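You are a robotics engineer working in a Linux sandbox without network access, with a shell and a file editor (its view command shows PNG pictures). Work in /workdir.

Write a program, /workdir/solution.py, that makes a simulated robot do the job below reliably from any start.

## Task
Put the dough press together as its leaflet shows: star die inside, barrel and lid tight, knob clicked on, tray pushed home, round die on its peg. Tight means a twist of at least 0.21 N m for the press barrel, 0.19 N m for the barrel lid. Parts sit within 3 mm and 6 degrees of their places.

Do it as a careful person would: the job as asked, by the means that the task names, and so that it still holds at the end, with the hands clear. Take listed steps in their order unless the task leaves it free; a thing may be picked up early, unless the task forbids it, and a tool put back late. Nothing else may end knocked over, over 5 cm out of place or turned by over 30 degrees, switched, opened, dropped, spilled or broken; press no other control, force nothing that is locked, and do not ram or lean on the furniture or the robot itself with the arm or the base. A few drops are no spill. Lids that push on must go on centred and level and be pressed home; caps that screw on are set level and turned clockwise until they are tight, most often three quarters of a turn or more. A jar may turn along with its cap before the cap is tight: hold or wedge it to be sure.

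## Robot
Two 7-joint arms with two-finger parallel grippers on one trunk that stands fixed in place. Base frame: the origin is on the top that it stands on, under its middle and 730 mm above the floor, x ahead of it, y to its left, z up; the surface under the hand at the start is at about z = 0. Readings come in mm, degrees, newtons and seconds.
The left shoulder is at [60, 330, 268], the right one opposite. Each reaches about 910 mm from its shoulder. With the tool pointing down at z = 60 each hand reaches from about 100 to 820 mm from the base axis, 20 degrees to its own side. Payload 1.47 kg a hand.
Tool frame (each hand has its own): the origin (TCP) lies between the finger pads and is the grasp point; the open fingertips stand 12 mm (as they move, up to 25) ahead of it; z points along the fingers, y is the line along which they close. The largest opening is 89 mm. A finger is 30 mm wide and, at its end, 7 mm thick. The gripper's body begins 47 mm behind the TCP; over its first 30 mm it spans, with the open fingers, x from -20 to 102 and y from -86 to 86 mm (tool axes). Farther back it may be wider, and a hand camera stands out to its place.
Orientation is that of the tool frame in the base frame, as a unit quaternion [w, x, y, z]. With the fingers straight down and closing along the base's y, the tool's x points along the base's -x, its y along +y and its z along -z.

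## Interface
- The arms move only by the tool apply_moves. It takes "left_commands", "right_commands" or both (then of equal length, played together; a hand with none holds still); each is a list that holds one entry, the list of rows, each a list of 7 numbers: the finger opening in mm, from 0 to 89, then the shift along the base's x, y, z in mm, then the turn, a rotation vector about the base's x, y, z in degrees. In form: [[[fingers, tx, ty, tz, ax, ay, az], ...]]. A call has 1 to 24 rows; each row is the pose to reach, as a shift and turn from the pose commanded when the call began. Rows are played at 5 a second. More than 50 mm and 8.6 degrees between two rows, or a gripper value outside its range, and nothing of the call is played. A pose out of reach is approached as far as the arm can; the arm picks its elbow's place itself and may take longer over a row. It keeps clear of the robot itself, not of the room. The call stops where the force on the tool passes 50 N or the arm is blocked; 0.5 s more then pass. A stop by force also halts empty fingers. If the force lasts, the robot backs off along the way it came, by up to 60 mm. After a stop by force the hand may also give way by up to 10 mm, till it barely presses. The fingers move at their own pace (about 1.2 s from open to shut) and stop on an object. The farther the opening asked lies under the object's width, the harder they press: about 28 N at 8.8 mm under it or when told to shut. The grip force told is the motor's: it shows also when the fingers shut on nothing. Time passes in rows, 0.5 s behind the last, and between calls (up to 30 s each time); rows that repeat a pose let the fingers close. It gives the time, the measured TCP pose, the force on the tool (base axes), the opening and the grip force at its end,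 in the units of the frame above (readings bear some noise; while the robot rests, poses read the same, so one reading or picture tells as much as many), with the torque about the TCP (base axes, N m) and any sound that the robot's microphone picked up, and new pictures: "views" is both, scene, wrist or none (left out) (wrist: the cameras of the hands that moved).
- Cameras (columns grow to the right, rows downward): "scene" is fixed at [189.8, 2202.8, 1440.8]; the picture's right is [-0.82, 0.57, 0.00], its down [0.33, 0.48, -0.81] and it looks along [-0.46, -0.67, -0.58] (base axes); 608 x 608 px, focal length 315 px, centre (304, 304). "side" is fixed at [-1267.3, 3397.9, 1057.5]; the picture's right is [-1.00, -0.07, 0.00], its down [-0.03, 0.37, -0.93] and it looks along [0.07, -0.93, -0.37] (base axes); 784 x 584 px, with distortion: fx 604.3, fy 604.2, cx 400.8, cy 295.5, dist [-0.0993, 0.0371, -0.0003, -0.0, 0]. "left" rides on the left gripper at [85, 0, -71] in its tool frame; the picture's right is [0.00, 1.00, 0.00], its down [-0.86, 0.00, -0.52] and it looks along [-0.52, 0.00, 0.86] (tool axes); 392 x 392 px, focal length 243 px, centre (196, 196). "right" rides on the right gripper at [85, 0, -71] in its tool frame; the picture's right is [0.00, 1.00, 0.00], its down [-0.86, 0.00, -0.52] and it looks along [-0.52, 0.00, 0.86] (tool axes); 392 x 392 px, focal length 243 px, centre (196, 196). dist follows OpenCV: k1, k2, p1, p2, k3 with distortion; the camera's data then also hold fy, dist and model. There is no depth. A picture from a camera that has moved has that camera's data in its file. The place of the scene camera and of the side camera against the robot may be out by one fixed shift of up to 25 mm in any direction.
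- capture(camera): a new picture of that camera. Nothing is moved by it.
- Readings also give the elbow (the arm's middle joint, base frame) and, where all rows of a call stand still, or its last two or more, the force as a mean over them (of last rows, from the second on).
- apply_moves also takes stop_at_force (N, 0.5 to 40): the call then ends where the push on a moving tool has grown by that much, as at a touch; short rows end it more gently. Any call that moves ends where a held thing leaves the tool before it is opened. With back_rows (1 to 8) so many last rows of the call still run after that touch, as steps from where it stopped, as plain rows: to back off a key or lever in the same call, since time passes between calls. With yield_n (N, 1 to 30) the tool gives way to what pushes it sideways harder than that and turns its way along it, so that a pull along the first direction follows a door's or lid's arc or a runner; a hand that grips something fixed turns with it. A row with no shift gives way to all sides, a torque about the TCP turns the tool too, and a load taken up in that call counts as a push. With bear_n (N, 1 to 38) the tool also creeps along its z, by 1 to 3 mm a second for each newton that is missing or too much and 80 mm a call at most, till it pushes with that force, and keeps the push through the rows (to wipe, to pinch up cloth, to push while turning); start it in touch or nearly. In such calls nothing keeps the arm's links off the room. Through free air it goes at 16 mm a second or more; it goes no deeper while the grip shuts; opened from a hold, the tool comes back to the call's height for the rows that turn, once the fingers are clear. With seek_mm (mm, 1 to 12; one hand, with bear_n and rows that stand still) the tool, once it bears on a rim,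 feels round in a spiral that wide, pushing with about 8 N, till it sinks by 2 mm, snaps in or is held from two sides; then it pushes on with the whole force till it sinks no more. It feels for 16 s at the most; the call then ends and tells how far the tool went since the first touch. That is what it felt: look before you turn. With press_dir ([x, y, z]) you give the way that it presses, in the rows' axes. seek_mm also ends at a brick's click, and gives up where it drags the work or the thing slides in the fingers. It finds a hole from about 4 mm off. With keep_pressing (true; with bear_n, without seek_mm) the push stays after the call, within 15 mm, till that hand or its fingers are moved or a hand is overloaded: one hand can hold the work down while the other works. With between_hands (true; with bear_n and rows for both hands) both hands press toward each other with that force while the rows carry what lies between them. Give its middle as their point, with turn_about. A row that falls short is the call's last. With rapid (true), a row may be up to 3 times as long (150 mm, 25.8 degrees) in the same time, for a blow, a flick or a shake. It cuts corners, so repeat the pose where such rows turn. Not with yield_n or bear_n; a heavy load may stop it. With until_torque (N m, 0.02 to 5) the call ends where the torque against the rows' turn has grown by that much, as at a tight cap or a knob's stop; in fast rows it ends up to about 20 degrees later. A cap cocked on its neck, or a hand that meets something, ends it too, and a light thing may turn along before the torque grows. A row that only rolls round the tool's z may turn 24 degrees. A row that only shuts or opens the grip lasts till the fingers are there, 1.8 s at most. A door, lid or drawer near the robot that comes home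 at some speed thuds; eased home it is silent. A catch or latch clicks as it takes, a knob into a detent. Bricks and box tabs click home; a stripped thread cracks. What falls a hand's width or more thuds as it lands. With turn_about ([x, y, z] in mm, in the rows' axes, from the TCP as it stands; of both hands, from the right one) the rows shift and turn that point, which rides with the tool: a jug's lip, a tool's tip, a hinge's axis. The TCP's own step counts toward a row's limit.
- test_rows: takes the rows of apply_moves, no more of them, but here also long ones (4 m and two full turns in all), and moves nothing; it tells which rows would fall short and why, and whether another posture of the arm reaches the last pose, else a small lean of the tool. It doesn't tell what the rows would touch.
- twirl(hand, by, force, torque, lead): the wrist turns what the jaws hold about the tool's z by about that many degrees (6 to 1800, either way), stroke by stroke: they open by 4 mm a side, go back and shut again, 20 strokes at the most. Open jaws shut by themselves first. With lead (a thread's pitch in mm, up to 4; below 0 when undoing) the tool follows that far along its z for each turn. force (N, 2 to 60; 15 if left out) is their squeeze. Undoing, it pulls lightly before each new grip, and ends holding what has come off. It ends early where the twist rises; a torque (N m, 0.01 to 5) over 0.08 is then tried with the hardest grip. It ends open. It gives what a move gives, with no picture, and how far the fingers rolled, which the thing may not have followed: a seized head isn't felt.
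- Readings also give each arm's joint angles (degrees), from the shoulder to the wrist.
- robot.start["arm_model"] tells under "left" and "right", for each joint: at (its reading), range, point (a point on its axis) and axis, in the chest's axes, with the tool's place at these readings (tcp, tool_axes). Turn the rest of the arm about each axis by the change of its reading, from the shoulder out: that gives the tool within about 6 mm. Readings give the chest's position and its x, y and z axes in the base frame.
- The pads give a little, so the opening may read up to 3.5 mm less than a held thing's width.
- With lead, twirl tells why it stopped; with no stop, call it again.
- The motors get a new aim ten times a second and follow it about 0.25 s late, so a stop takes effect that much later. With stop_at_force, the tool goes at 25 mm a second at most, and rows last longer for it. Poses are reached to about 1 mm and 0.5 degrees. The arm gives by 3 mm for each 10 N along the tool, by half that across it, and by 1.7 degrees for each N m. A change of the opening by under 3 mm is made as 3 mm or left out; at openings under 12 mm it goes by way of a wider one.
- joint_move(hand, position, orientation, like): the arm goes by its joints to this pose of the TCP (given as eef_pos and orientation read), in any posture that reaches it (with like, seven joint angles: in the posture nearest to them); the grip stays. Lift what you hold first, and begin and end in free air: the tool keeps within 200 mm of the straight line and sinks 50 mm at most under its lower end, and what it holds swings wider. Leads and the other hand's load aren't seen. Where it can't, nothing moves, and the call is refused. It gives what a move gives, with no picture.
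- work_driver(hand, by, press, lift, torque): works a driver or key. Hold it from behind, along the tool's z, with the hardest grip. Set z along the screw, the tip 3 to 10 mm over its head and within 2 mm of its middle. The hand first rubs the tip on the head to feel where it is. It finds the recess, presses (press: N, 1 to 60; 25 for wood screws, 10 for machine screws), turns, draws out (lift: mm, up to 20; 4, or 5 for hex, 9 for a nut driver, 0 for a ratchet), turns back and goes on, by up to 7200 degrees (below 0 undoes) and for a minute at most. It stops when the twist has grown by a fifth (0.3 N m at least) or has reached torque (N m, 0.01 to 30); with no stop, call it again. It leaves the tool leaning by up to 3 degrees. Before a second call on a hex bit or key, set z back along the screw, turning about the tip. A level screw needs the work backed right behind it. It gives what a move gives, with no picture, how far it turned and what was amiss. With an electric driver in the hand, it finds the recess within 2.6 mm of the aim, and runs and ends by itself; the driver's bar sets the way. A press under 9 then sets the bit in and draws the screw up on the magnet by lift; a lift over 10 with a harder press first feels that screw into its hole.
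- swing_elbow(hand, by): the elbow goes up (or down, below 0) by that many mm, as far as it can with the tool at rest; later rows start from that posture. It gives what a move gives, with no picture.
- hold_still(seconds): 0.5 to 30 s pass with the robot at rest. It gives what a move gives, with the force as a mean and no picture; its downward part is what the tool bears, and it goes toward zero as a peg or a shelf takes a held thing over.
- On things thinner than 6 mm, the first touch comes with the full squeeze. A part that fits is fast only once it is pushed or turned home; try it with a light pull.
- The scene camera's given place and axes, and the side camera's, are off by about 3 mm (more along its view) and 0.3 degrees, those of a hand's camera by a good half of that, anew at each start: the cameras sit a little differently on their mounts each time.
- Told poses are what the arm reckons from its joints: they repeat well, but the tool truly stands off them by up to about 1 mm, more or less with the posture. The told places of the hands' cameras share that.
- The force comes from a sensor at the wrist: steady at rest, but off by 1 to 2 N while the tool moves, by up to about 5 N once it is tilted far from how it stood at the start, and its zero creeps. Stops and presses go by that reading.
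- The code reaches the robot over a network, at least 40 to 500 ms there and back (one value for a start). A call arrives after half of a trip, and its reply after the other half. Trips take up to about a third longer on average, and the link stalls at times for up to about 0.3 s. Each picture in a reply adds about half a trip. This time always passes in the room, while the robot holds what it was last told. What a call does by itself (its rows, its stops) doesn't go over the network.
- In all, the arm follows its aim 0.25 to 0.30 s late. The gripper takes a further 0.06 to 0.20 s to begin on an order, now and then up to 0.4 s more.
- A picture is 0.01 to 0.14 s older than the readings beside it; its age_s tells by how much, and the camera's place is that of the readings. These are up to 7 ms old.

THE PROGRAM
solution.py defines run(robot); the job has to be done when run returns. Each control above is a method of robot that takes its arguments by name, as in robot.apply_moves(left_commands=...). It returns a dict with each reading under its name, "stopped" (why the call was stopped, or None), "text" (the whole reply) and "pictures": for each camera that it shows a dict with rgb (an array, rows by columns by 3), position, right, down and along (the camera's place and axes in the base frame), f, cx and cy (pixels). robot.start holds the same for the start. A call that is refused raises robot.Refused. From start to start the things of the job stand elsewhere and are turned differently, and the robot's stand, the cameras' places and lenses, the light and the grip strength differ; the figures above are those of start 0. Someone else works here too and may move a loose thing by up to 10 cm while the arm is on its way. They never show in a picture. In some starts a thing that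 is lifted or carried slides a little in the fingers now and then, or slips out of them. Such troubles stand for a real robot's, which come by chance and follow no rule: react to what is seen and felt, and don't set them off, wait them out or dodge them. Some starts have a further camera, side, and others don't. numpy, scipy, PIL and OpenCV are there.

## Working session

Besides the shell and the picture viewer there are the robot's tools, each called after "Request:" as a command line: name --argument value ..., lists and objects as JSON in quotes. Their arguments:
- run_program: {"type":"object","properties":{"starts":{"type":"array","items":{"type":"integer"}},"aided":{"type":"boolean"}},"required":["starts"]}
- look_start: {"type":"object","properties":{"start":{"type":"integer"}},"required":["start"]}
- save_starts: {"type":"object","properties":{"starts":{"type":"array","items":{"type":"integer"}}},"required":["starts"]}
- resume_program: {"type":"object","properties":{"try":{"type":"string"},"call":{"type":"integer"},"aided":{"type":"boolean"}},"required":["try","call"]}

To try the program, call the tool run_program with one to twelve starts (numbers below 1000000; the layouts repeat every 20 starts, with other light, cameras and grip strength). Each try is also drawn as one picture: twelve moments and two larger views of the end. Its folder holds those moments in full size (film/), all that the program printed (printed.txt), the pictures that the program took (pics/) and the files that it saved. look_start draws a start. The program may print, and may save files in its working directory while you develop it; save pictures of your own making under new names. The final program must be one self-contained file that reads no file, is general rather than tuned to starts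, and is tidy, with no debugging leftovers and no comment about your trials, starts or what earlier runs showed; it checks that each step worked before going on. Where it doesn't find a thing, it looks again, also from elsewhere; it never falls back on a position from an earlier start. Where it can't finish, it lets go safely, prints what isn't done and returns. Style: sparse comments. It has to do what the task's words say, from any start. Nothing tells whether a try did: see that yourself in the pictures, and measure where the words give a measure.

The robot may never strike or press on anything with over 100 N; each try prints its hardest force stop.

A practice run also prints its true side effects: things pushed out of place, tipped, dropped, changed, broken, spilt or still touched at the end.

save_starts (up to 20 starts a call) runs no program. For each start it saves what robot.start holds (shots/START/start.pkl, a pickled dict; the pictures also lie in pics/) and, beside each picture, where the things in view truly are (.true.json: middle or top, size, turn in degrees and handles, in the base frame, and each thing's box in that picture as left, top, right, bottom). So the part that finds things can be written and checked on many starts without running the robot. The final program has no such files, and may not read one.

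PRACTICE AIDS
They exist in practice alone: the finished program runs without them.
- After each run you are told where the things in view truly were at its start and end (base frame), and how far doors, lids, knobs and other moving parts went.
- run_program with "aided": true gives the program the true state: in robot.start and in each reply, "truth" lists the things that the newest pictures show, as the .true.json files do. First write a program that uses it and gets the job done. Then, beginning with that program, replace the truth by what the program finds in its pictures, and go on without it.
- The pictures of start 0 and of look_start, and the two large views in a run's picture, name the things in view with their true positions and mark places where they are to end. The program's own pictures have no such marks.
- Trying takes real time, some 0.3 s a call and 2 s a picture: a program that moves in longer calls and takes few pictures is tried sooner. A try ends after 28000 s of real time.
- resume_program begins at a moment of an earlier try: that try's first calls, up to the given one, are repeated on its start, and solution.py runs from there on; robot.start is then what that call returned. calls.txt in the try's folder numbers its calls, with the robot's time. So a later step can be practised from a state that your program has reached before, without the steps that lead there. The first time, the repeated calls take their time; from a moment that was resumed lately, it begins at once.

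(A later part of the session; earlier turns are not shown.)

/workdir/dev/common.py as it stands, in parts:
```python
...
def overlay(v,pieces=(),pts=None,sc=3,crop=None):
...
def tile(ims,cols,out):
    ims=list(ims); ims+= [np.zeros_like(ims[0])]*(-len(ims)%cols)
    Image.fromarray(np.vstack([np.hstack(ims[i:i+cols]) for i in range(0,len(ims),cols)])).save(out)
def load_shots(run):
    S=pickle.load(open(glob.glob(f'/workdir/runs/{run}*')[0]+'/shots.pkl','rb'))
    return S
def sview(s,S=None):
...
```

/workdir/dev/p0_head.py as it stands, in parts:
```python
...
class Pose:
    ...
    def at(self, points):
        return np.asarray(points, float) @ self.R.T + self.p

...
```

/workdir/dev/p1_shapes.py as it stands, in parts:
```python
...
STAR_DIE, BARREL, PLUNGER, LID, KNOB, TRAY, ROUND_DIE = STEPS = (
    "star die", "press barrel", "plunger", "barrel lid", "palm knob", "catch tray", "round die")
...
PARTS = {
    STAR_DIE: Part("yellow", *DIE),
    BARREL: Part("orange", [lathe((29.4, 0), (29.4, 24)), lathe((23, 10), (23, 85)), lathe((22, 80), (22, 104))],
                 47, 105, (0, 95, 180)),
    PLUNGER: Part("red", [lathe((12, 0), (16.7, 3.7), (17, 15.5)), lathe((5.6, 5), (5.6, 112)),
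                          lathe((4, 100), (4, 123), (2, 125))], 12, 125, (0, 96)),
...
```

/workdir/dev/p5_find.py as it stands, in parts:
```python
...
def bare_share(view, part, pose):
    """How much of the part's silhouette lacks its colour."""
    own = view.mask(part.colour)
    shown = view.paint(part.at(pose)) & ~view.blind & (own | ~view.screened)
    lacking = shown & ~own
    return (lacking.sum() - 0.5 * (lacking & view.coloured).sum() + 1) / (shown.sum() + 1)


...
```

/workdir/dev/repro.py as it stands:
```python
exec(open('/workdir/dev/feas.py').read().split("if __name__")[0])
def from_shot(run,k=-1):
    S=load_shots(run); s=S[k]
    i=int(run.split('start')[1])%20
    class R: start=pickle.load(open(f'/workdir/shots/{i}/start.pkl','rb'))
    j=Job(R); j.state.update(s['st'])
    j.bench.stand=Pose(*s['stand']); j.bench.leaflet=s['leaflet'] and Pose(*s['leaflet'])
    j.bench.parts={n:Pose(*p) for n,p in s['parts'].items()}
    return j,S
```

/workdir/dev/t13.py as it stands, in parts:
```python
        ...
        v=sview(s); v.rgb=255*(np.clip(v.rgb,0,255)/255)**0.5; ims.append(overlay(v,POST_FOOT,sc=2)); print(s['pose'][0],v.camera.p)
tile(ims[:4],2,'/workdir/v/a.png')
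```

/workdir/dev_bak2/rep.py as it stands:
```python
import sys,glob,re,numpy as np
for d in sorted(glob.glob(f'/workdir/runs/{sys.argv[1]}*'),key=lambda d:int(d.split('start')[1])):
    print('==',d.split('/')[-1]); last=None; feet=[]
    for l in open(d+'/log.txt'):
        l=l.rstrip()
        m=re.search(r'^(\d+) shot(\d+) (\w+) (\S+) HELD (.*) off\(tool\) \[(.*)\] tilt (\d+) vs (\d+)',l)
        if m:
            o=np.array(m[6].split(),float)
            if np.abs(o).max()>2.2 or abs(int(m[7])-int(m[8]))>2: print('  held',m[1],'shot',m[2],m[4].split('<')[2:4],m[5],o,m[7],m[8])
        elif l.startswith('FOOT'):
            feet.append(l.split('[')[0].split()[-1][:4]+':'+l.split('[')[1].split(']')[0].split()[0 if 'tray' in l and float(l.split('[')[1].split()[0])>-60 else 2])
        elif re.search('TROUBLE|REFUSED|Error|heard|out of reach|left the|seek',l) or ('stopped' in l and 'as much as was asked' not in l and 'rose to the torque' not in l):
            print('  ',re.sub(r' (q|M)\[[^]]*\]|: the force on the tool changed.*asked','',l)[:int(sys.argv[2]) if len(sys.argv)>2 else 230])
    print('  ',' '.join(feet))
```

Request:
run_program --starts '[12,16,18,0,1,2]' --aided true

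```text
start 12: the program ran to its end; ended at 4645 s after 2951 calls; force stops 0; side effects: none; picture: runs/018_start12/film.png
truly, at the start (base frame, mm): plunger middle [332.0, 283.0, 63.0], turned 14.0 degrees; catch tray middle [183.0, 392.0, 13.0], turned -2.0 degrees; press barrel middle [206.0, -333.0, 27.0], turned -50.0 degrees; barrel lid middle [359.0, 114.0, 10.0], turned -62.0 degrees; dough press leaflet middle [524.0, 10.0, 133.0], turned -90.0 degrees; caddy handle middle [360.0, 530.0, 67.0], turned -90.0 degrees; dye pot middle [260.0, 520.0, 29.0], turned -90.0 degrees; pot lid middle [160.0, 520.0, 11.0], turned -90.0 degrees; dye pot middle [260.0, 620.0, 29.0], turned -90.0 degrees
truly, at the end (base frame, mm): plunger middle [270.0, 30.0, 159.0], turned 49.0 degrees; catch tray middle [248.0, 30.0, 25.0], turned 90.0 degrees; round die middle [451.0, 341.0, 6.0], turned 71.0 degrees; press barrel middle [270.0, 30.0, 127.0], turned -62.0 degrees; barrel lid middle [270.0, 30.0, 176.0], turned -36.0 degrees; palm knob middle [270.0, 30.0, 224.0], turned 140.0 degrees
Stopped, as the round die slipped out of the fingers. Not fitted: round die.

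start 16: the program ran to its end; ended at 745 s after 305 calls; force stops 0; side effects: none; picture: runs/018_start16/film.png
truly, at the start (base frame, mm): star die middle [359.0, 107.0, 6.0], turned -49.0 degrees; plunger middle [189.0, -27.0, 63.0], turned -113.0 degrees; catch tray middle [96.0, 174.0, 13.0], turned -38.0 degrees; round die middle [323.0, -231.0, 6.0], turned 5.0 degrees; press barrel middle [256.0, -419.0, 27.0], turned -70.0 degrees; barrel lid middle [359.0, 217.0, 10.0], turned -73.0 degrees; palm knob middle [91.0, -118.0, 15.0], turned -162.0 degrees; dough press leaflet middle [574.0, -40.0, 133.0], turned -90.0 degrees
truly, at the end (base frame, mm): star die middle [321.0, -20.0, 90.0], turned -34.0 degrees; plunger middle [320.0, -21.0, 159.0], turned -121.0 degrees; catch tray middle [96.0, 174.0, 13.0], turned -38.0 degrees; round die middle [323.0, -231.0, 6.0], turned 5.0 degrees; press barrel middle [320.0, -20.0, 127.0], turned -147.0 degrees; barrel lid middle [320.0, -20.0, 176.0], turned -48.0 degrees; palm knob middle [320.0, -21.0, 224.0], turned -153.0 degrees; caddy handle middle [410.0, 480.0, 67.0], turned -90.0 degrees; dye pot middle [310.0, 470.0, 29.0], turned -90.0 degrees; dye pot middle [310.0, 570.0, 29.0], turned -90.0 degrees; pot lid middle [210.0, 470.0, 11.0], turned -90.0 degrees; pot lid middle [210.0, 570.0, 11.0], turned -90.0 degrees
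Stopped, as there was no clear way for the left arm. Not fitted: catch tray, round die.

start 18: the program ran to its end; ended at 1440 s after 749 calls; force stops 0; side effects: none; picture: runs/018_start18/film.png
truly, at the start (base frame, mm): plunger middle [540.0, 352.0, 63.0], turned 108.0 degrees; catch tray middle [332.0, 216.0, 13.0], turned 15.0 degrees; press barrel middle [233.0, -243.0, 27.0], turned 99.0 degrees; barrel lid middle [186.0, 256.0, 10.0], turned 165.0 degrees; palm knob middle [442.0, -300.0, 15.0], turned 51.0 degrees; dough press leaflet middle [596.0, 35.0, 133.0], turned -90.0 degrees
truly, at the end (base frame, mm): plunger middle [370.0, 30.0, 159.0], turned -169.0 degrees; catch tray middle [348.0, 31.0, 25.0], turned 90.0 degrees; round die middle [340.0, -75.0, 18.0], turned -155.0 degrees; press barrel middle [370.0, 30.0, 127.0], turned -79.0 degrees; barrel lid middle [370.0, 30.0, 176.0], turned 57.0 degrees; palm knob middle [370.0, 30.0, 224.0], turned 54.0 degrees

start 0: the program ran to its end; ended at 886 s after 432 calls; force stops 0; side effects: none; picture: runs/018_start0/film.png
truly, at the start (base frame, mm): star die middle [334.0, 78.0, 6.0], turned -93.0 degrees; plunger middle [592.0, 159.0, 63.0], turned -108.0 degrees; catch tray middle [356.0, 174.0, 13.0], turned 66.0 degrees; round die middle [313.0, -283.0, 6.0], turned 31.0 degrees; press barrel middle [218.0, -258.0, 27.0], turned -98.0 degrees; barrel lid middle [182.0, -82.0, 10.0], turned 133.0 degrees; palm knob middle [368.0, -413.0, 15.0], turned -84.0 degrees; dough press leaflet middle [591.0, -113.0, 133.0], turned -90.0 degrees; caddy handle middle [460.0, 430.0, 67.0], turned -90.0 degrees; dye pot middle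 [360.0, 420.0, 29.0], turned -90.0 degrees
truly, at the end (base frame, mm): star die middle [370.0, -71.0, 90.0], turned -60.0 degrees; plunger middle [370.0, -70.0, 159.0], turned -171.0 degrees; catch tray middle [348.0, -71.0, 25.0], turned -90.0 degrees; round die middle [340.0, -176.0, 18.0], turned 80.0 degrees; press barrel middle [370.0, -70.0, 127.0], turned -23.0 degrees; barrel lid middle [370.0, -70.0, 176.0], turned 132.0 degrees; palm knob middle [370.0, -70.0, 224.0], turned -21.0 degrees

start 1: the program ran to its end; ended at 660 s after 309 calls; force stops 0; side effects: none; picture: runs/018_start1/film.png
truly, at the start (base frame, mm): star die middle [232.0, 148.0, 6.0], turned 115.0 degrees; plunger middle [121.0, 136.0, 63.0], turned -120.0 degrees; catch tray middle [380.0, 383.0, 13.0], turned -161.0 degrees; round die middle [207.0, -49.0, 6.0], turned -65.0 degrees; press barrel middle [194.0, -246.0, 27.0], turned 96.0 degrees; barrel lid middle [467.0, -141.0, 10.0], turned 87.0 degrees; palm knob middle [317.0, -187.0, 15.0], turned 164.0 degrees; dough press leaflet middle [624.0, 10.0, 133.0], turned -90.0 degrees
truly, at the end (base frame, mm): star die middle [370.0, 30.0, 90.0], turned 99.0 degrees; plunger middle [370.0, 31.0, 159.0], turned -131.0 degrees; catch tray middle [348.0, 31.0, 25.0], turned 90.0 degrees; round die middle [340.0, -74.0, 18.0], turned -64.0 degrees; press barrel middle [370.0, 30.0, 127.0], turned -131.0 degrees; barrel lid middle [370.0, 30.0, 176.0], turned 100.0 degrees; palm knob middle [370.0, 31.0, 224.0], turned 163.0 degrees

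start 2: the program ran to its end; ended at 672 s after 326 calls; force stops 0; side effects: none; picture: runs/018_start2/film.png
truly, at the start (base frame, mm): star die middle [215.0, 63.0, 6.0], turned -129.0 degrees; plunger middle [467.0, 272.0, 63.0], turned 31.0 degrees; catch tray middle [206.0, 205.0, 13.0], turned -65.0 degrees; round die middle [456.0, -203.0, 6.0], turned -140.0 degrees; press barrel middle [226.0, -77.0, 27.0], turned -98.0 degrees; barrel lid middle [364.0, 199.0, 10.0], turned -157.0 degrees; palm knob middle [289.0, -326.0, 15.0], turned 155.0 degrees; dough press leaflet middle [613.0, -34.0, 133.0], turned -89.0 degrees
truly, at the end (base frame, mm): plunger middle [370.0, 31.0, 159.0], turned -39.0 degrees; catch tray middle [348.0, 31.0, 25.0], turned 90.0 degrees; round die middle [341.0, -74.0, 18.0], turned -23.0 degrees; press barrel middle [370.0, 30.0, 127.0], turned 35.0 degrees; barrel lid middle [370.0, 30.0, 176.0], turned -156.0 degrees; palm knob middle [370.0, 31.0, 224.0], turned -125.0 degrees
```

```bash
cd /workdir; python3 dev/rep.py 018 190 | uniq -c | cut -c7- | head -150
```

```text
1 == 018_start0
1    54 t93.5 r leg<follow<travel<fetch<lower  p[370.1 -71.  150.9] tilt0.5 F[-0.1  0.2  0.9] w28.8/0.1 like-err3 !! stopped (right hand): the held thing left the tool
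1    TROUBLE Trouble the star die slipped out of the fingers
1    EXAMINE star die [377.3 -74.4  93.7] tilt 0 truth ([378.0, -73.0, 93.0], 14) cpu1.5
1   held 84 shot 19 ['check_hold', 'fetch'] star die [-2.1 -0.4  1.5] 13 0
1    91 t166.8 r lower<drop_in<fit {'bear_n': 8, 'seek_mm': 5} p[373.8 -69.9 112.7] tilt1.1 F[-2.6  3.3  8.6] w42.9/27.8 !! the right tool went since the first touch: [2.1, 0.9, -1.4]
1   held 96 shot 21 ['check_hold', 'lower'] star die [-2.9 -0.   3. ] 0 1
1    97 t189.9 r lower<drop_in<fit {'bear_n': 8, 'seek_mm': 5} p[371.8 -69.4 112.1] tilt2.1 F[1.2 0.2 9.8] w42.9/27.7 !! the right tool went since the first touch: [-1.6, 1.2, -0.5]
1   held 102 shot 22 ['check_hold', 'lower'] star die [-2.5 -0.6  2.6] 0 2
1    103 t213.0 r lower<drop_in<fit {'bear_n': 8, 'seek_mm': 5} p[371.9 -68.9 112.2] tilt2.8 F[0.9 2.9 5.9] w42.2/27.5 !! the right tool went since the first touch: [0.0, 0.6, 0.1]
1    TROUBLE Trouble the star die did not go down into its place
1    EXAMINE star die [197.9  78.8   6. ] tilt 0 truth ([198.0, 80.0, 6.0], 0) cpu1.3
1    (-0.2) (-0.7) (0.6) (0.6) (0.3) snap (-0.6) SHORT 0.4 [-0.9 -0.   0.4] (0.9) push -45.2 out 0.9  (0.9) t 885.7 cpu 35 calls 432
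1 == 018_start1
1    REFUSED leg<follow<travel<set_down<move it found no way there; nothing moved
1    TROUBLE Refusal joint_move was refused: it found no way there; nothing moved
1    REFUSED leg<leg<follow<travel<set_down it found no way there; nothing moved
1    TROUBLE Refusal joint_move was refused: it found no way there; nothing moved
1    (0.3) (-0.2) (0.3) (0.3) (0.7) snap (-0.4) SHORT 2.0 [-0.9 -0.   0.4] (0.9) push -54.7 out 2.0  (0.4) t 659.4 cpu 27 calls 307
1 == 018_start2
1    (-0.4) (-0.3) (-0.2) (0.1) (0.6) snap (-0.3) SHORT 0.3 [-0.   1.   0.3] (0.1) push -60.7 out 0.3  (0.0) t 671.6 cpu 27 calls 326
1 == 018_start12
1    TROUBLE Awkward there was no way to take the palm knob
2    TROUBLE Awkward there was no way to take the catch tray
1   held 382 shot 61 ['check_hold', 'fetch'] catch tray [0.9 0.1 3.5] 3 0
0    TROUBLE Awkward there was no way to take the round die
1    597 t1058.1 l go<set_down<move<straighten<fetch  p[439.8 360.5  51.5] tilt0.1 F[-0.3 -0.1 -0.1] w29.0/0.0 !! stopped in row 4 (left hand): the held thing left the tool
1    TROUBLE Trouble the round die slipped out of the fingers
1    EXAMINE round die [439.  361.2   6. ] tilt 0 truth ([440.0, 361.0, 6.0], 0) cpu1.2
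1    TROUBLE Awkward there was no way to take the round die
1    EXAMINE round die [440.5 360.1   6. ] tilt 0 truth ([442.0, 360.0, 6.0], 0) cpu1.3
1    TROUBLE Awkward there was no way to take the round die
1    EXAMINE round die [439.2 360.3   6. ] tilt 0 truth ([440.0, 360.0, 6.0], 0) cpu1.2
1    TROUBLE Awkward there was no way to take the round die
1    EXAMINE round die [440.1 360.5   6. ] tilt 0 truth ([441.0, 361.0, 6.0], 0) cpu1.3
1    TROUBLE Awkward there was no way to take the round die
1    EXAMINE round die [440.4 360.2   6. ] tilt 0 truth ([441.0, 360.0, 6.0], 0) cpu1.1
1    TROUBLE Awkward there was no way to take the round die
1    764 t1300.5 l touch<set_down<move<straighten<fetch {'stop_at_force': 5.0} p[440.3 360.1  43.1] tilt0.1 F[-0.2 -0.1  0.1] w28.7/0.1 !! stopped in row 5 (left hand): the held thing left the to
1    TROUBLE Trouble the round die slipped out of the fingers
1    EXAMINE round die [439.6 360.    6. ] tilt 0 truth ([441.0, 360.0, 6.0], 0) cpu1.1
1    TROUBLE Awkward there was no way to take the round die
1    EXAMINE round die [440.  360.8   6. ] tilt 0 truth ([441.0, 361.0, 6.0], 0) cpu1.5
1    TROUBLE Awkward there was no way to take the round die
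1    EXAMINE round die [440.5 360.    6. ] tilt 0 truth ([442.0, 360.0, 6.0], 0) cpu1.2
1    TROUBLE Awkward there was no way to take the round die
1    EXAMINE round die [440.3 359.5   6. ] tilt 0 truth ([441.0, 360.0, 6.0], 0) cpu1.6
1    TROUBLE Awkward there was no way to take the round die
1    895 t1496.8 l rise<pick<move<straighten<fetch  p[440.5 359.4 105.6] tilt0.0 F[-0.7  0.1 -0.1] w28.7/0.1 !! stopped in row 5 (left hand): the held thing left the tool
1    TROUBLE Trouble the round die slipped out of the fingers
1    EXAMINE round die [437.7 361.1   6. ] tilt 0 truth ([439.0, 361.0, 6.0], 0) cpu1.5
1    TROUBLE Awkward there was no way to take the round die
1    EXAMINE round die [440.3 360.8   6. ] tilt 0 truth ([441.0, 361.0, 6.0], 0) cpu0.9
1    TROUBLE Awkward there was no way to take the round die
1    EXAMINE round die [440.  360.8   6. ] tilt 0 truth ([441.0, 361.0, 6.0], 0) cpu1.5
1    TROUBLE Awkward there was no way to take the round die
1    EXAMINE round die [439.2 360.9   6. ] tilt 0 truth ([440.0, 361.0, 6.0], 0) cpu1.3
1    TROUBLE Awkward there was no way to take the round die
1    EXAMINE round die [440. 360.   6.] tilt 0 truth ([441.0, 360.0, 6.0], 0) cpu1.3
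1    TROUBLE Awkward there was no way to take the round die
1    EXAMINE round die [440.1 360.2   6. ] tilt 0 truth ([441.0, 360.0, 6.0], 0) cpu1.3
1    TROUBLE Awkward there was no way to take the round die
1    EXAMINE round die [439.2 360.5   6. ] tilt 0 truth ([440.0, 361.0, 6.0], 0) cpu1.4
1    TROUBLE Awkward there was no way to take the round die
1    EXAMINE round die [440.1 360.5   6. ] tilt 0 truth ([441.0, 361.0, 6.0], 0) cpu1.3
1    TROUBLE Awkward there was no way to take the round die
1    EXAMINE round die [438.3 360.6   6. ] tilt 0 truth ([439.0, 361.0, 6.0], 0) cpu1.1
1    TROUBLE Awkward there was no way to take the round die
1    1195 t1949.3 l leg<follow<travel<set_down<move  p[440.3 361.  109. ] tilt0.5 F[-0.9  0.2 -0.1] w28.7/0.1 like-err50 !! heard: thud | stopped (left hand): the held thing left the tool
1    TROUBLE Trouble the round die slipped out of the fingers
1    EXAMINE round die [440.9 359.9   6. ] tilt 0 truth ([442.0, 360.0, 6.0], 0) cpu1.1
1    TROUBLE Awkward there was no way to take the round die
1    EXAMINE round die [439.5 359.7   6. ] tilt 0 truth ([441.0, 360.0, 6.0], 0) cpu1.2
1    TROUBLE Awkward there was no way to take the round die
1    EXAMINE round die [440.2 361.    6. ] tilt 0 truth ([441.0, 361.0, 6.0], 0) cpu1.4
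1    TROUBLE Awkward there was no way to take the round die
1    EXAMINE round die [440.4 360.    6. ] tilt 0 truth ([441.0, 360.0, 6.0], 0) cpu1.2
1    TROUBLE Awkward there was no way to take the round die
1    EXAMINE round die [440.3 359.2   6. ] tilt 0 truth ([441.0, 359.0, 6.0], 0) cpu1.7
1    TROUBLE Awkward there was no way to take the round die
1    EXAMINE round die [438.6 358.8   6. ] tilt 0 truth ([440.0, 359.0, 6.0], 0) cpu1.1
1    TROUBLE Awkward there was no way to take the round die
1    1391 t2241.9 l rise<pick<move<straighten<fetch  p[438.1 358.4 106.1] tilt0.0 F[-1.   0.  -0.6] w28.7/0.0 !! stopped in row 5 (left hand): the held thing left the tool
1    TROUBLE Trouble the round die slipped out of the fingers
1    EXAMINE round die [437.1 358.2   6. ] tilt 0 truth ([438.0, 358.0, 6.0], 0) cpu1.6
1    TROUBLE Awkward there was no way to take the round die
1    EXAMINE round die [439.  359.5   6. ] tilt 0 truth ([440.0, 360.0, 6.0], 0) cpu1.4
1    TROUBLE Awkward there was no way to take the round die
1    EXAMINE round die [439.4 361.3   6. ] tilt 0 truth ([441.0, 362.0, 6.0], 0) cpu1.7
1    TROUBLE Awkward there was no way to take the round die
1    EXAMINE round die [440.4 359.8   6. ] tilt 0 truth ([441.0, 360.0, 6.0], 0) cpu1.5
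1    TROUBLE Awkward there was no way to take the round die
1    EXAMINE round die [440.3 359.5   6. ] tilt 0 truth ([441.0, 360.0, 6.0], 0) cpu1.4
1    TROUBLE Awkward there was no way to take the round die
1    EXAMINE round die [440.3 359.7   6. ] tilt 0 truth ([441.0, 360.0, 6.0], 0) cpu1.6
1    TROUBLE Awkward there was no way to take the round die
1    EXAMINE round die [439.1 360.    6. ] tilt 0 truth ([440.0, 360.0, 6.0], 0) cpu1.5
1    TROUBLE Awkward there was no way to take the round die
1    EXAMINE round die [440.2 359.6   6. ] tilt 0 truth ([441.0, 360.0, 6.0], 0) cpu1.5
1    TROUBLE Awkward there was no way to take the round die
1    EXAMINE round die [399.3 359.    6. ] tilt 0 truth ([400.0, 359.0, 6.0], 0) cpu1.6
1    TROUBLE Awkward there was no way to take the round die
1    EXAMINE round die [440.1 360.    6. ] tilt 0 truth ([441.0, 360.0, 6.0], 0) cpu1.4
1    TROUBLE Awkward there was no way to take the round die
1    TROUBLE Trouble the round die could not be taken
1    EXAMINE round die [439.3 359.9   6. ] tilt 0 truth ([440.0, 360.0, 6.0], 0) cpu1.4
1    TROUBLE Awkward there was no way to take the round die
1    1757 t2804.1 l rise<pick<move<straighten<fetch  p[439.  359.8 106.4] tilt0.2 F[-1.2 -0.3 -0.2] w28.7/0.1 !! stopped in row 5 (left hand): the held thing left the tool
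1    TROUBLE Trouble the round die slipped out of the fingers
1    EXAMINE round die [438.7 359.    6. ] tilt 0 truth ([440.0, 359.0, 6.0], 0) cpu1.4
1    TROUBLE Awkward there was no way to take the round die
1    EXAMINE round die [439.6 359.7   6. ] tilt 0 truth ([441.0, 360.0, 6.0], 0) cpu1.3
1    TROUBLE Awkward there was no way to take the round die
1    EXAMINE round die [439.6 360.5   6. ] tilt 0 truth ([441.0, 361.0, 6.0], 0) cpu1.6
1    TROUBLE Awkward there was no way to take the round die
1    EXAMINE round die [438.8 359.8   6. ] tilt 0 truth ([440.0, 360.0, 6.0], 0) cpu1.4
1    TROUBLE Awkward there was no way to take the round die
1    EXAMINE round die [439.8 360.4   6. ] tilt 0 truth ([441.0, 360.0, 6.0], 0) cpu1.6
1    TROUBLE Awkward there was no way to take the round die
1    EXAMINE round die [439.5 359.2   6. ] tilt 0 truth ([440.0, 360.0, 6.0], 0) cpu1.6
1    TROUBLE Awkward there was no way to take the round die
1    EXAMINE round die [439.6 360.6   6. ] tilt 0 truth ([441.0, 361.0, 6.0], 0) cpu1.3
1    TROUBLE Awkward there was no way to take the round die
1    EXAMINE round die [439.2 360.6   6. ] tilt 0 truth ([440.0, 361.0, 6.0], 0) cpu1.5
1    TROUBLE Awkward there was no way to take the round die
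1    2042 t3234.9 l go<set_down<move<straighten<fetch  p[440.2 360.1  51.2] tilt0.2 F[-1.4  0.2 -0.3] w28.7/0.1 !! stopped in row 4 (left hand): the held thing left the tool
1    TROUBLE Trouble the round die slipped out of the fingers
1    EXAMINE round die [446.9 359.1   6. ] tilt 0 truth ([448.0, 359.0, 6.0], 0) cpu1.4
1    TROUBLE Awkward there was no way to take the round die
1    EXAMINE round die [439.7 360.3   6. ] tilt 0 truth ([441.0, 360.0, 6.0], 0) cpu1.3
1    TROUBLE Awkward there was no way to take the round die
1    EXAMINE round die [438.9 360.5   6. ] tilt 0 truth ([440.0, 361.0, 6.0], 0) cpu1.2
1    TROUBLE Awkward there was no way to take the round die
1    EXAMINE round die [439.9 359.9   6. ] tilt 0 truth ([441.0, 360.0, 6.0], 0) cpu1.1
1    TROUBLE Awkward there was no way to take the round die
1    EXAMINE round die [439.7 359.5   6. ] tilt 0 truth ([441.0, 360.0, 6.0], 0) cpu1.3
1    TROUBLE Awkward there was no way to take the round die
1    EXAMINE round die [439.2 359.5   6. ] tilt 0 truth ([440.0, 360.0, 6.0], 0) cpu1.7
1    TROUBLE Awkward there was no way to take the round die
1    EXAMINE round die [438.9 360.2   6. ] tilt 0 truth ([440.0, 360.0, 6.0], 0) cpu1.5
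1    TROUBLE Awkward there was no way to take the round die
1    EXAMINE round die [439.8 360.3   6. ] tilt 0 truth ([441.0, 361.0, 6.0], 0) cpu1.1
1    TROUBLE Awkward there was no way to take the round die
1    EXAMINE round die [440. 361.   6.] tilt 0 truth ([441.0, 361.0, 6.0], 0) cpu1.6
1    TROUBLE Awkward there was no way to take the round die
1    EXAMINE round die [439.5 360.7   6. ] tilt 0 truth ([441.0, 361.0, 6.0], 0) cpu1.2
1    TROUBLE Awkward there was no way to take the round die
1    TROUBLE Trouble the round die could not be taken
1    EXAMINE round die [438.9 360.3   6. ] tilt 0 truth ([440.0, 360.0, 6.0], 0) cpu1.6
1    TROUBLE Awkward there was no way to take the round die
```

```bash
cd /workdir; python3 dev/rep.py 018_start1[68] 190 | uniq -c | cut -c7- | head -60; grep -n -m1 -B12 -A6 "no clear way" runs/018_start16/log.txt | cut -c1-200
```

```text
1 == 018_start16
1    TROUBLE Awkward there was no way to take the press barrel
1    85 t139.4 r leg<follow<travel<set_down<move  p[ 366.  -432.1  115.6] tilt14.8 F[0.2 0.1 0.1] w32.8/0.1 like-err1 !! stopped (right hand): the held thing left the tool
1    TROUBLE Trouble the press barrel slipped out of the fingers
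1    EXAMINE press barrel [ 349.  -487.3   26.8] tilt 95 truth ([348.0, -488.0, 27.0], 95) cpu1.5
1    EXAMINE press barrel [ 440.5 -398.8   52.5] tilt 0 truth ([440.0, -399.0, 53.0], 0) cpu1.8
1    TROUBLE Awkward there was no way to take the catch tray
1    REFUSED leg<follow<travel<pick<move it found no way there; nothing moved
1    TROUBLE Refusal joint_move was refused: it found no way there; nothing moved
1    REFUSED leg<leg<follow<travel<pick it found no way there; nothing moved
1    TROUBLE Refusal joint_move was refused: it found no way there; nothing moved
1    REFUSED leg<leg<leg<follow<travel it found no way there; nothing moved
1    TROUBLE Refusal joint_move was refused: it found no way there; nothing moved
1    REFUSED leg<leg<leg<leg<follow it found no way there; nothing moved
1    TROUBLE Refusal joint_move was refused: it found no way there; nothing moved
1    TROUBLE Trouble there was no clear way for the left arm
1    Stopped, as there was no clear way for the left arm. Not fitted: catch tray, round die.
1    (0.6) (0.2) (0.6) (0.7) (1.0) snap (0.2) t 745.2 cpu 182 calls 301
1 == 018_start18
1    REFUSED leg<follow<travel<set_down<move it found no way there; nothing moved
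1    TROUBLE Refusal joint_move was refused: it found no way there; nothing moved
1    161 t328.9 l leg<follow<travel<fetch<lower  p[475.5 139.6 302.4] tilt0.8 F[ -4.3 -10.2   3.2] w0.0/20.7 like-err28 !! heard: thud | stopped (left hand): the held thing left the tool
1    TROUBLE Trouble the plunger slipped out of the fingers
1    EXAMINE plunger [407.2 119.6  17.1] tilt 90 truth ([407.0, 120.0, 18.0], 90) cpu1.5
1    EXAMINE plunger [407.3 119.8  17. ] tilt 90 truth ([407.0, 120.0, 18.0], 89) cpu2.1
1    EXAMINE plunger [406.9 120.2  17. ] tilt 90 truth ([407.0, 120.0, 18.0], 90) cpu1.7
1    EXAMINE plunger None tilt None truth ([408.0, 120.0, 18.0], 89) cpu1.4
1    EXAMINE plunger [407.9 120.4  17.5] tilt 89 truth ([408.0, 120.0, 18.0], 89) cpu1.9
1    EXAMINE plunger [408.1 119.9  17.2] tilt 90 truth ([408.0, 120.0, 18.0], 89) cpu1.9
1    EXAMINE plunger [407.7 120.4  17.3] tilt 90 truth ([408.0, 120.0, 18.0], 89) cpu1.7
1    EXAMINE plunger [406.7 120.3  17. ] tilt 90 truth ([407.0, 120.0, 18.0], 90) cpu1.9
1    EXAMINE plunger None tilt None truth ([407.0, 120.0, 18.0], 89) cpu2.2
1    EXAMINE plunger [406.6 119.9  17.2] tilt 90 truth ([407.0, 120.0, 18.0], 89) cpu2.0
1    EXAMINE plunger [406.3 120.7  17.3] tilt 90 truth ([406.0, 120.0, 18.0], 90) cpu1.7
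1    EXAMINE plunger [406.7 119.5  17. ] tilt 90 truth ([406.0, 120.0, 18.0], 89) cpu1.7
1    TROUBLE Trouble the plunger could not be taken
1    EXAMINE plunger None tilt None truth ([406.0, 120.0, 18.0], 90) cpu2.4
1    EXAMINE plunger [406.8 119.4  20. ] tilt 90 truth ([406.0, 120.0, 18.0], 90) cpu1.8
1    EXAMINE plunger [ 279.5 -284.3   62.5] tilt 0 truth ([280.0, -284.0, 63.0], 0) cpu1.9
1    TROUBLE Awkward there was no way to take the barrel lid
1   held 696 shot 130 ['check_hold', 'start_tray'] catch tray [ 1.1 -0.6  2.7] 3 0
1    (0.1) (-0.3) (-0.3) (-0.3) (0.9) snap (-0.3) SHORT 1.2 [-0.9  0.   0.4] (0.5) push -57.2 out 1.2  (0.2) t 1440.0 cpu 90 calls 748
287-TROUBLE Refusal joint_move was refused: it found no way there; nothing moved
288-283 t558.4 r leg<leg<follow<travel<pick  p[183.4   8.3 137.2] tilt13.8 F[ 1.2  0.5 -0.3] M[-0.06, 0.17, -0.05] w30.0/0.0 q[64, -4, 9, 135, -4, 62, -134] like-err8
289-REFUSED leg<leg<follow<travel<pick it found no way there; nothing moved
290-TROUBLE Refusal joint_move was refused: it found no way there; nothing moved
291-284 t559.4 r leg<leg<leg<follow<travel  p[138.3  83.1 135.2] tilt7.0 F[ 1.2  0.1 -0.2] M[0.01, 0.17, -0.05] w30.0/0.1 q[67, 3, 13, 129, -3, 55, -138] like-err9
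292-REFUSED leg<leg<leg<follow<travel it found no way there; nothing moved
293-TROUBLE Refusal joint_move was refused: it found no way there; nothing moved
294-285 t560.5 r leg<leg<leg<leg<follow  p[111.1 117.  134.8] tilt3.8 F[1.2 0.  0.1] M[0.02, 0.16, -0.02] w30.0/0.0 q[69, 6, 15, 126, -3, 52, -140] like-err9
295-REFUSED leg<leg<leg<leg<follow it found no way there; nothing moved
296-TROUBLE Refusal joint_move was refused: it found no way there; nothing moved
297-ROUTE none cpu6.0
298-ROUTE none cpu6.9
299:TROUBLE Trouble there was no clear way for the left arm
300-ROUTE none cpu7.2
301-ROUTE none cpu6.2
302-TROUBLE Trouble there was no clear way for the left arm
303-ROUTE none cpu7.7
304-ROUTE none cpu6.6
305-TROUBLE Trouble there was no clear way for the left arm
```

```bash
cd /workdir; grep -n -m1 -A42 "EXAMINE plunger" runs/018_start18/log.txt | cut -c1-230; cd dev; cat > t.py <<'E'
exec(open('repro.py').read())
S=load_shots('018_start18'); ims=[]
ks=[k for k,s in enumerate(S) if PLUNGER in s['parts'] and Pose(*s['parts'][PLUNGER]).tilt>45][:8]
for k in ks:
    s=S[k]; v=sview(s); p=Pose(*s['parts'][PLUNGER]); j,_=from_shot('018_start18',k)
    im=np.ascontiguousarray(overlay(v,PARTS[PLUNGER].at(p),sc=1)); cv2.putText(im,f"{k} {s['tag'][:20]} {bare_share(v,PARTS[PLUNGER],p):.2f}",(2,24),0,0.5,(255,255,255)); ims.append(im)
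tile(ims,4,'/workdir/v/a.png')
E
OMP_NUM_THREADS=1 python3 t.py
```

```text
173:EXAMINE plunger [407.2 119.6  17.1] tilt 90 truth ([407.0, 120.0, 18.0], 90) cpu1.5
174-TROUBLE Awkward the plunger does not stand on its foot
175-CHOOSE plunger [407.2 119.6  17.1] tilt 90 truth ([407.0, 120.0, 18.0], 90) right n140 cpu1.2
176-177 t356.1 l leg<follow<park<travel<pick  p[386.  361.5 367.5] tilt2.5 F[-0.2  0.  -0.3] M[0.0, -0.04, 0.0] w88.9/0.0 q[7, -29, -10, 121, -2, 88, 42] like-err1
177-178 t358.0 l leg<follow<park<travel<pick  p[210.  435.5 480.7] tilt0.2 F[-0.3  0.3 -0.2] M[-0.06, -0.04, 0.0] w88.9/0.0 q[-35, -45, 0, 110, 0, 115, 42] like-err0
178-179 t360.5 r leg<follow<travel<pick<move  p[ 447.7 -158.8  382.1] tilt20.7 F[ 0.  -0.6 -0.7] M[0.11, 0.02, 0.0] w34.1/0.0 q[11, -5, 2, 99, 20, 94, 97] like-err1
179-180 t362.4 r leg<follow<travel<pick<move  p[407.  146.3 147.4] tilt37.9 F[ 0.9  0.5 -1.1] M[0.01, 0.18, 0.08] w34.1/0.0 q[40, 34, 1, 87, 38, 73, 102] like-err1
180-181 t363.8 r grip<pick<move<straighten<fetch  p[407.5 145.6 147.3] tilt37.8 F[ 0.5 -0.1 -1. ] M[0.08, 0.12, 0.04] w29.9/0.1 q[40, 34, 1, 87, 38, 73, 102]
181-183 shot32 right still_there<pick<move<straighten<fetch
182-184 t367.4 r go<pick<move<straighten<fetch  p[405.4 148.5  92.2] tilt37.9 F[ 0.6 -0.4 -0.9] M[0.1, 0.14, 0.02] w29.9/0.0 q[40, 39, 2, 89, 39, 68, 98]
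183-186 shot33 right still_there<pick<move<straighten<fetch
184-187 t370.5 r go<pick<move<straighten<fetch  p[405.9 148.6  87.6] tilt37.8 F[ 0.6 -0.2 -1.1] M[0.09, 0.13, 0.03] w29.9/0.1 q[40, 40, 2, 88, 38, 68, 98]
185-188 t373.6 r touch<close_on<pick<move<straighten {'stop_at_force': 8} p[405.4 148.3  37.5] tilt37.9 F[ 0.6 -0.1 -0.8] M[0.07, 0.12, 0.04] w29.9/0.1 q[40, 45, 3, 89, 40, 64, 95]
186-189 t375.2 r grip<close_on<pick<move<straighten  p[405.4 148.3  37.4] tilt37.9 F[ 0.3 -0.1 -0.9] M[0.08, 0.11, 0.04] w29.6/27.9 q[40, 45, 3, 89, 40, 64, 95]
187-190 t376.7 r grip<pick<move<straighten<fetch  p[405.4 148.2  37.4] tilt37.9 F[ 0.6 -0.1 -0.9] M[0.08, 0.13, 0.05] w35.9/0.1 q[40, 45, 3, 89, 40, 64, 95]
188-191 t378.3 r go<pick<move<straighten<fetch  p[405.7 148.8  93. ] tilt37.8 F[ 0.6  0.  -1. ] M[0.05, 0.15, 0.03] w35.9/0.1 q[40, 39, 2, 89, 38, 68, 98]
189-192 t380.8 r rise<travel<look_at<hunt<locate  p[405.8 148.2 202.5] tilt37.8 F[ 0.2 -0.1 -1. ] M[0.07, 0.1, 0.01] w35.9/0.1 q[39, 31, 2, 84, 36, 79, 106]
190-193 t382.2 l leg<follow<park<travel<look_at  p[248.1 462.  401. ] tilt0.2 F[-0.4  0.2 -0.6] M[-0.05, -0.05, 0.0] w88.9/0.0 q[-34, -45, 0, 125, 0, 100, 42] like-err1
191-194 t383.9 r leg<follow<travel<look_at<hunt  p[356.4 165.5 228.2] tilt14.5 F[-0.3 -0.6 -0.8] M[0.06, -0.01, 0.0] w35.9/0.0 q[56, 35, 1, 67, 5, 92, 110] like-err1
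192-195 t385.5 r leg<follow<travel<look_at<hunt  p[336.  190.8 321.7] tilt30.0 F[-0.5  0.  -0.8] M[-0.02, -0.15, 0.04] w35.9/0.1 q[74, 38, -1, 51, -26, 105, 114] like-err1
193-196 t387.6 r grip<look_at<hunt<locate<fetch  p[336.2 190.6 321.7] tilt30.2 F[-0.5  0.  -0.1] M[0.01, -0.07, 0.03] w88.9/0.0 q[74, 38, -1, 51, -26, 105, 114]
194-198 shot34 right look_at<hunt<locate<fetch<lower
195-199 t394.2 r leg<follow<travel<look_at<examine  p[389.7 148.2 208.9] tilt0.1 F[ 0.2 -0.3 -0.8] M[0.05, 0.03, 0.01] w88.9/0.1 q[53, 22, 2, 91, -1, 67, -74] like-err2
196-201 shot35 right look_at<examine<hunt<locate<fetch
197-202 t400.5 r leg<follow<travel<look_at<examine  p[418.7 115.9 188.6] tilt0.3 F[-0.1 -0.4 -0.5] M[0.07, -0.02, 0.0] w88.9/0.2 q[53, 21, -2, 96, 1, 63, 100] like-err2
198-204 shot36 right look_at<examine<hunt<locate<fetch
199-205 t403.7 r rise<travel<look_at<examine<hunt  p[419.  116.1 196.6] tilt0.3 F[-0.1 -0.3 -0.5] M[0.06, -0.02, 0.01] w88.9/0.0 q[53, 21, -2, 95, 1, 64, 100]
200-206 t406.2 r leg<follow<travel<look_at<examine  p[420.3 140.1 183.6] tilt0.3 F[-0.4 -0.6 -0.1] M[0.1, -0.05, 0.01] w88.9/0.0 q[33, 28, 24, 90, -12, 65, 30] like-err0
201-208 shot37 right look_at<examine<hunt<locate<fetch
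202-EXAMINE plunger [407.3 119.8  17. ] tilt 90 truth ([407.0, 120.0, 18.0], 89) cpu2.1
203-TROUBLE Awkward the plunger does not stand on its foot
204-CHOOSE plunger [407.3 119.8  17. ] tilt 90 truth ([407.0, 120.0, 18.0], 89) right n132 cpu1.4
205-ROUTE 2 cpu0.1
206-209 t413.3 r leg<follow<travel<pick<move  p[406.7 145.8 177.2] tilt37.7 F[ 0.3 -0.2 -1. ] M[0.09, 0.12, 0.02] w88.9/0.1 q[40, 33, 1, 85, 37, 77, 103] like-err1
207-210 t414.3 r leg<follow<travel<pick<move  p[407.3 145.9 147.7] tilt37.7 F[ 0.4 -0.4 -1.1] M[0.12, 0.12, 0.01] w88.9/0.0 q[40, 35, 1, 87, 37, 74, 101] like-err1
208-211 t416.5 r grip<pick<move<straighten<fetch  p[406.9 145.8 147.2] tilt37.5 F[ 0.4 -0.2 -1. ] M[0.08, 0.13, 0.03] w29.9/0.1 q[40, 34, 1, 87, 37, 74, 101]
209-213 shot38 right still_there<pick<move<straighten<fetch
210-214 t420.1 r go<pick<move<straighten<fetch  p[404.9 148.2  91.8] tilt37.7 F[ 0.7 -0.1 -1. ] M[0.07, 0.16, 0.05] w29.9/0.0 q[40, 39, 2, 89, 38, 68, 97]
211-216 shot39 right still_there<pick<move<straighten<fetch
212-217 t423.2 r go<pick<move<straighten<fetch  p[404.6 147.8  87.6] tilt37.5 F[ 0.6 -0.2 -0.6] M[0.06, 0.13, 0.04] w29.9/0.0 q[40, 40, 2, 88, 38, 68, 97]
213-218 t426.6 r touch<close_on<pick<move<straighten {'stop_at_force': 8} p[404.9 147.9  37.8] tilt37.5 F[ 0.4 -0.3 -0.9] M[0.08, 0.12, 0.03] w29.9/0.0 q[40, 45, 2, 88, 39, 64, 94]
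214-219 t428.2 r grip<close_on<pick<move<straighten  p[405.2 147.7  37.5] tilt37.5 F[ 0.5 -0.3 -0.7] M[0.09, 0.11, 0.02] w29.1/28.5 q[40, 45, 2, 88, 39, 64, 94]
215-220 t429.9 r grip<pick<move<straighten<fetch  p[405.3 147.7  37.5] tilt37.5 F[ 0.5 -0.3 -0.7] M[0.09, 0.11, 0.03] w35.9/0.0 q[40, 45, 2, 88, 39, 64, 94]
```

View /workdir/v/a.png

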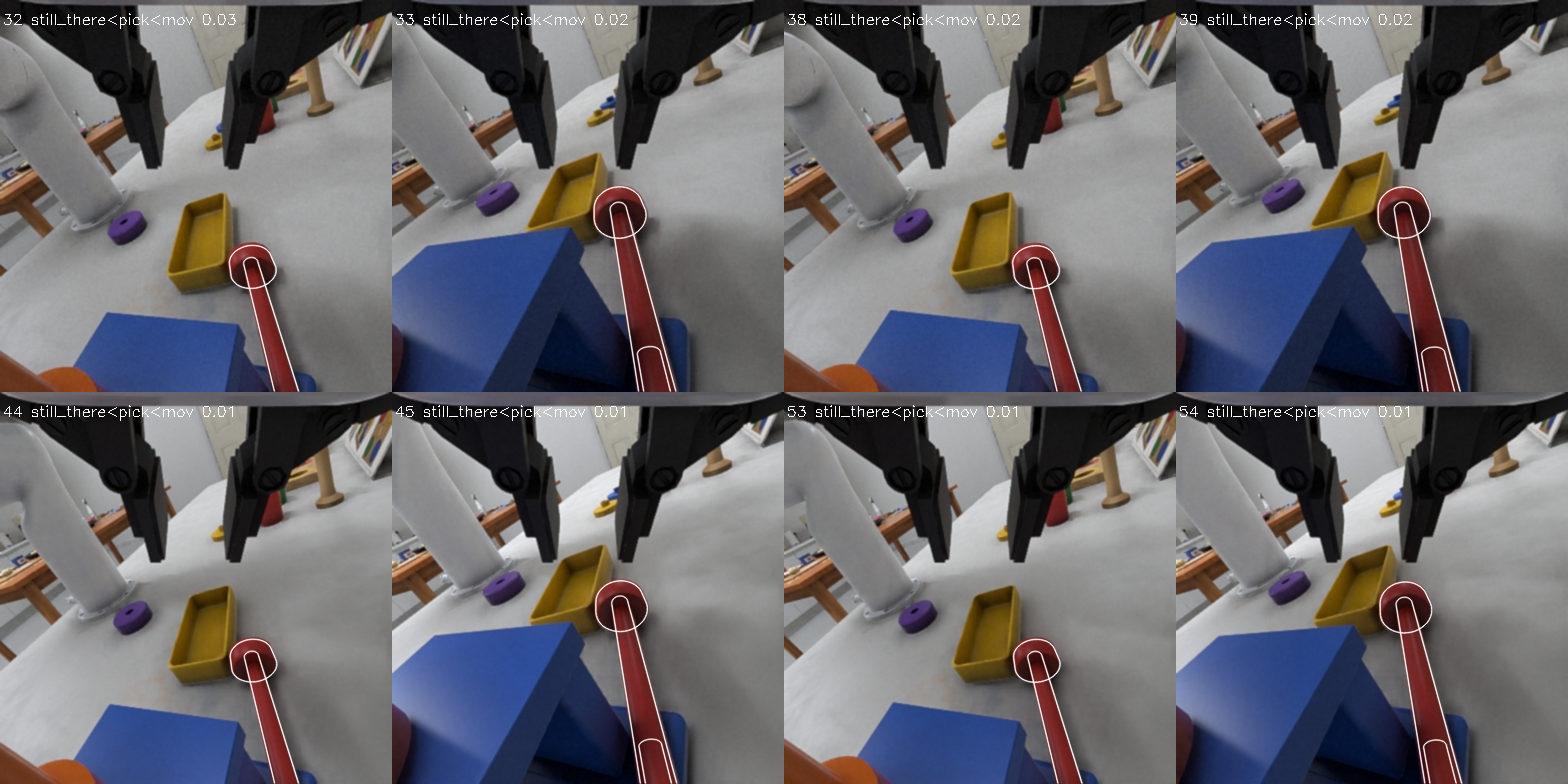

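```bash
cd /workdir; ls; ls dev; wc -l dev/p*.py dev/dbg.py; cat build.sh
```

```text
__pycache__
build.sh
dev
dev_bak1
dev_bak2
exp.sh
lg.sh
pics
runs
shots
solution.py
start0
v
common.py
data.pkl
dbg.py
drops.pkl
e1.py
e2.py
e3.py
ed.py
feas.py
geo.py
kin0.py
lib0.py
mkdata.py
mont.py
old
p0_head.py
p1_shapes.py
p2_vision.py
p3_arm.py
p4_motion.py
p5_find.py
p6_look.py
p7_hands.py
p8_job.py
refit.py
rep.py
repro.py
shots.py
t.py
t1.py
t10.py
t11.py
t12.py
t13.py
t2.py
t3.py
t4.py
t5.py
t6.py
t7.py
t8.py
t9.py
x1.py
x2.py
x3.py
   85 dev/p0_head.py
  123 dev/p1_shapes.py
  128 dev/p2_vision.py
  181 dev/p3_arm.py
  315 dev/p4_motion.py
  188 dev/p5_find.py
  181 dev/p6_look.py
  263 dev/p7_hands.py
  269 dev/p8_job.py
   86 dev/dbg.py
 1819 total
#!/bin/bash
cd /workdir
if [ "$1" = final ]; then cat dev/p[0-9]_*.py > solution.py; else cat dev/p[0-9]_*.py dev/dbg.py > solution.py; fi
python3 -m py_compile solution.py && wc -l solution.py
```

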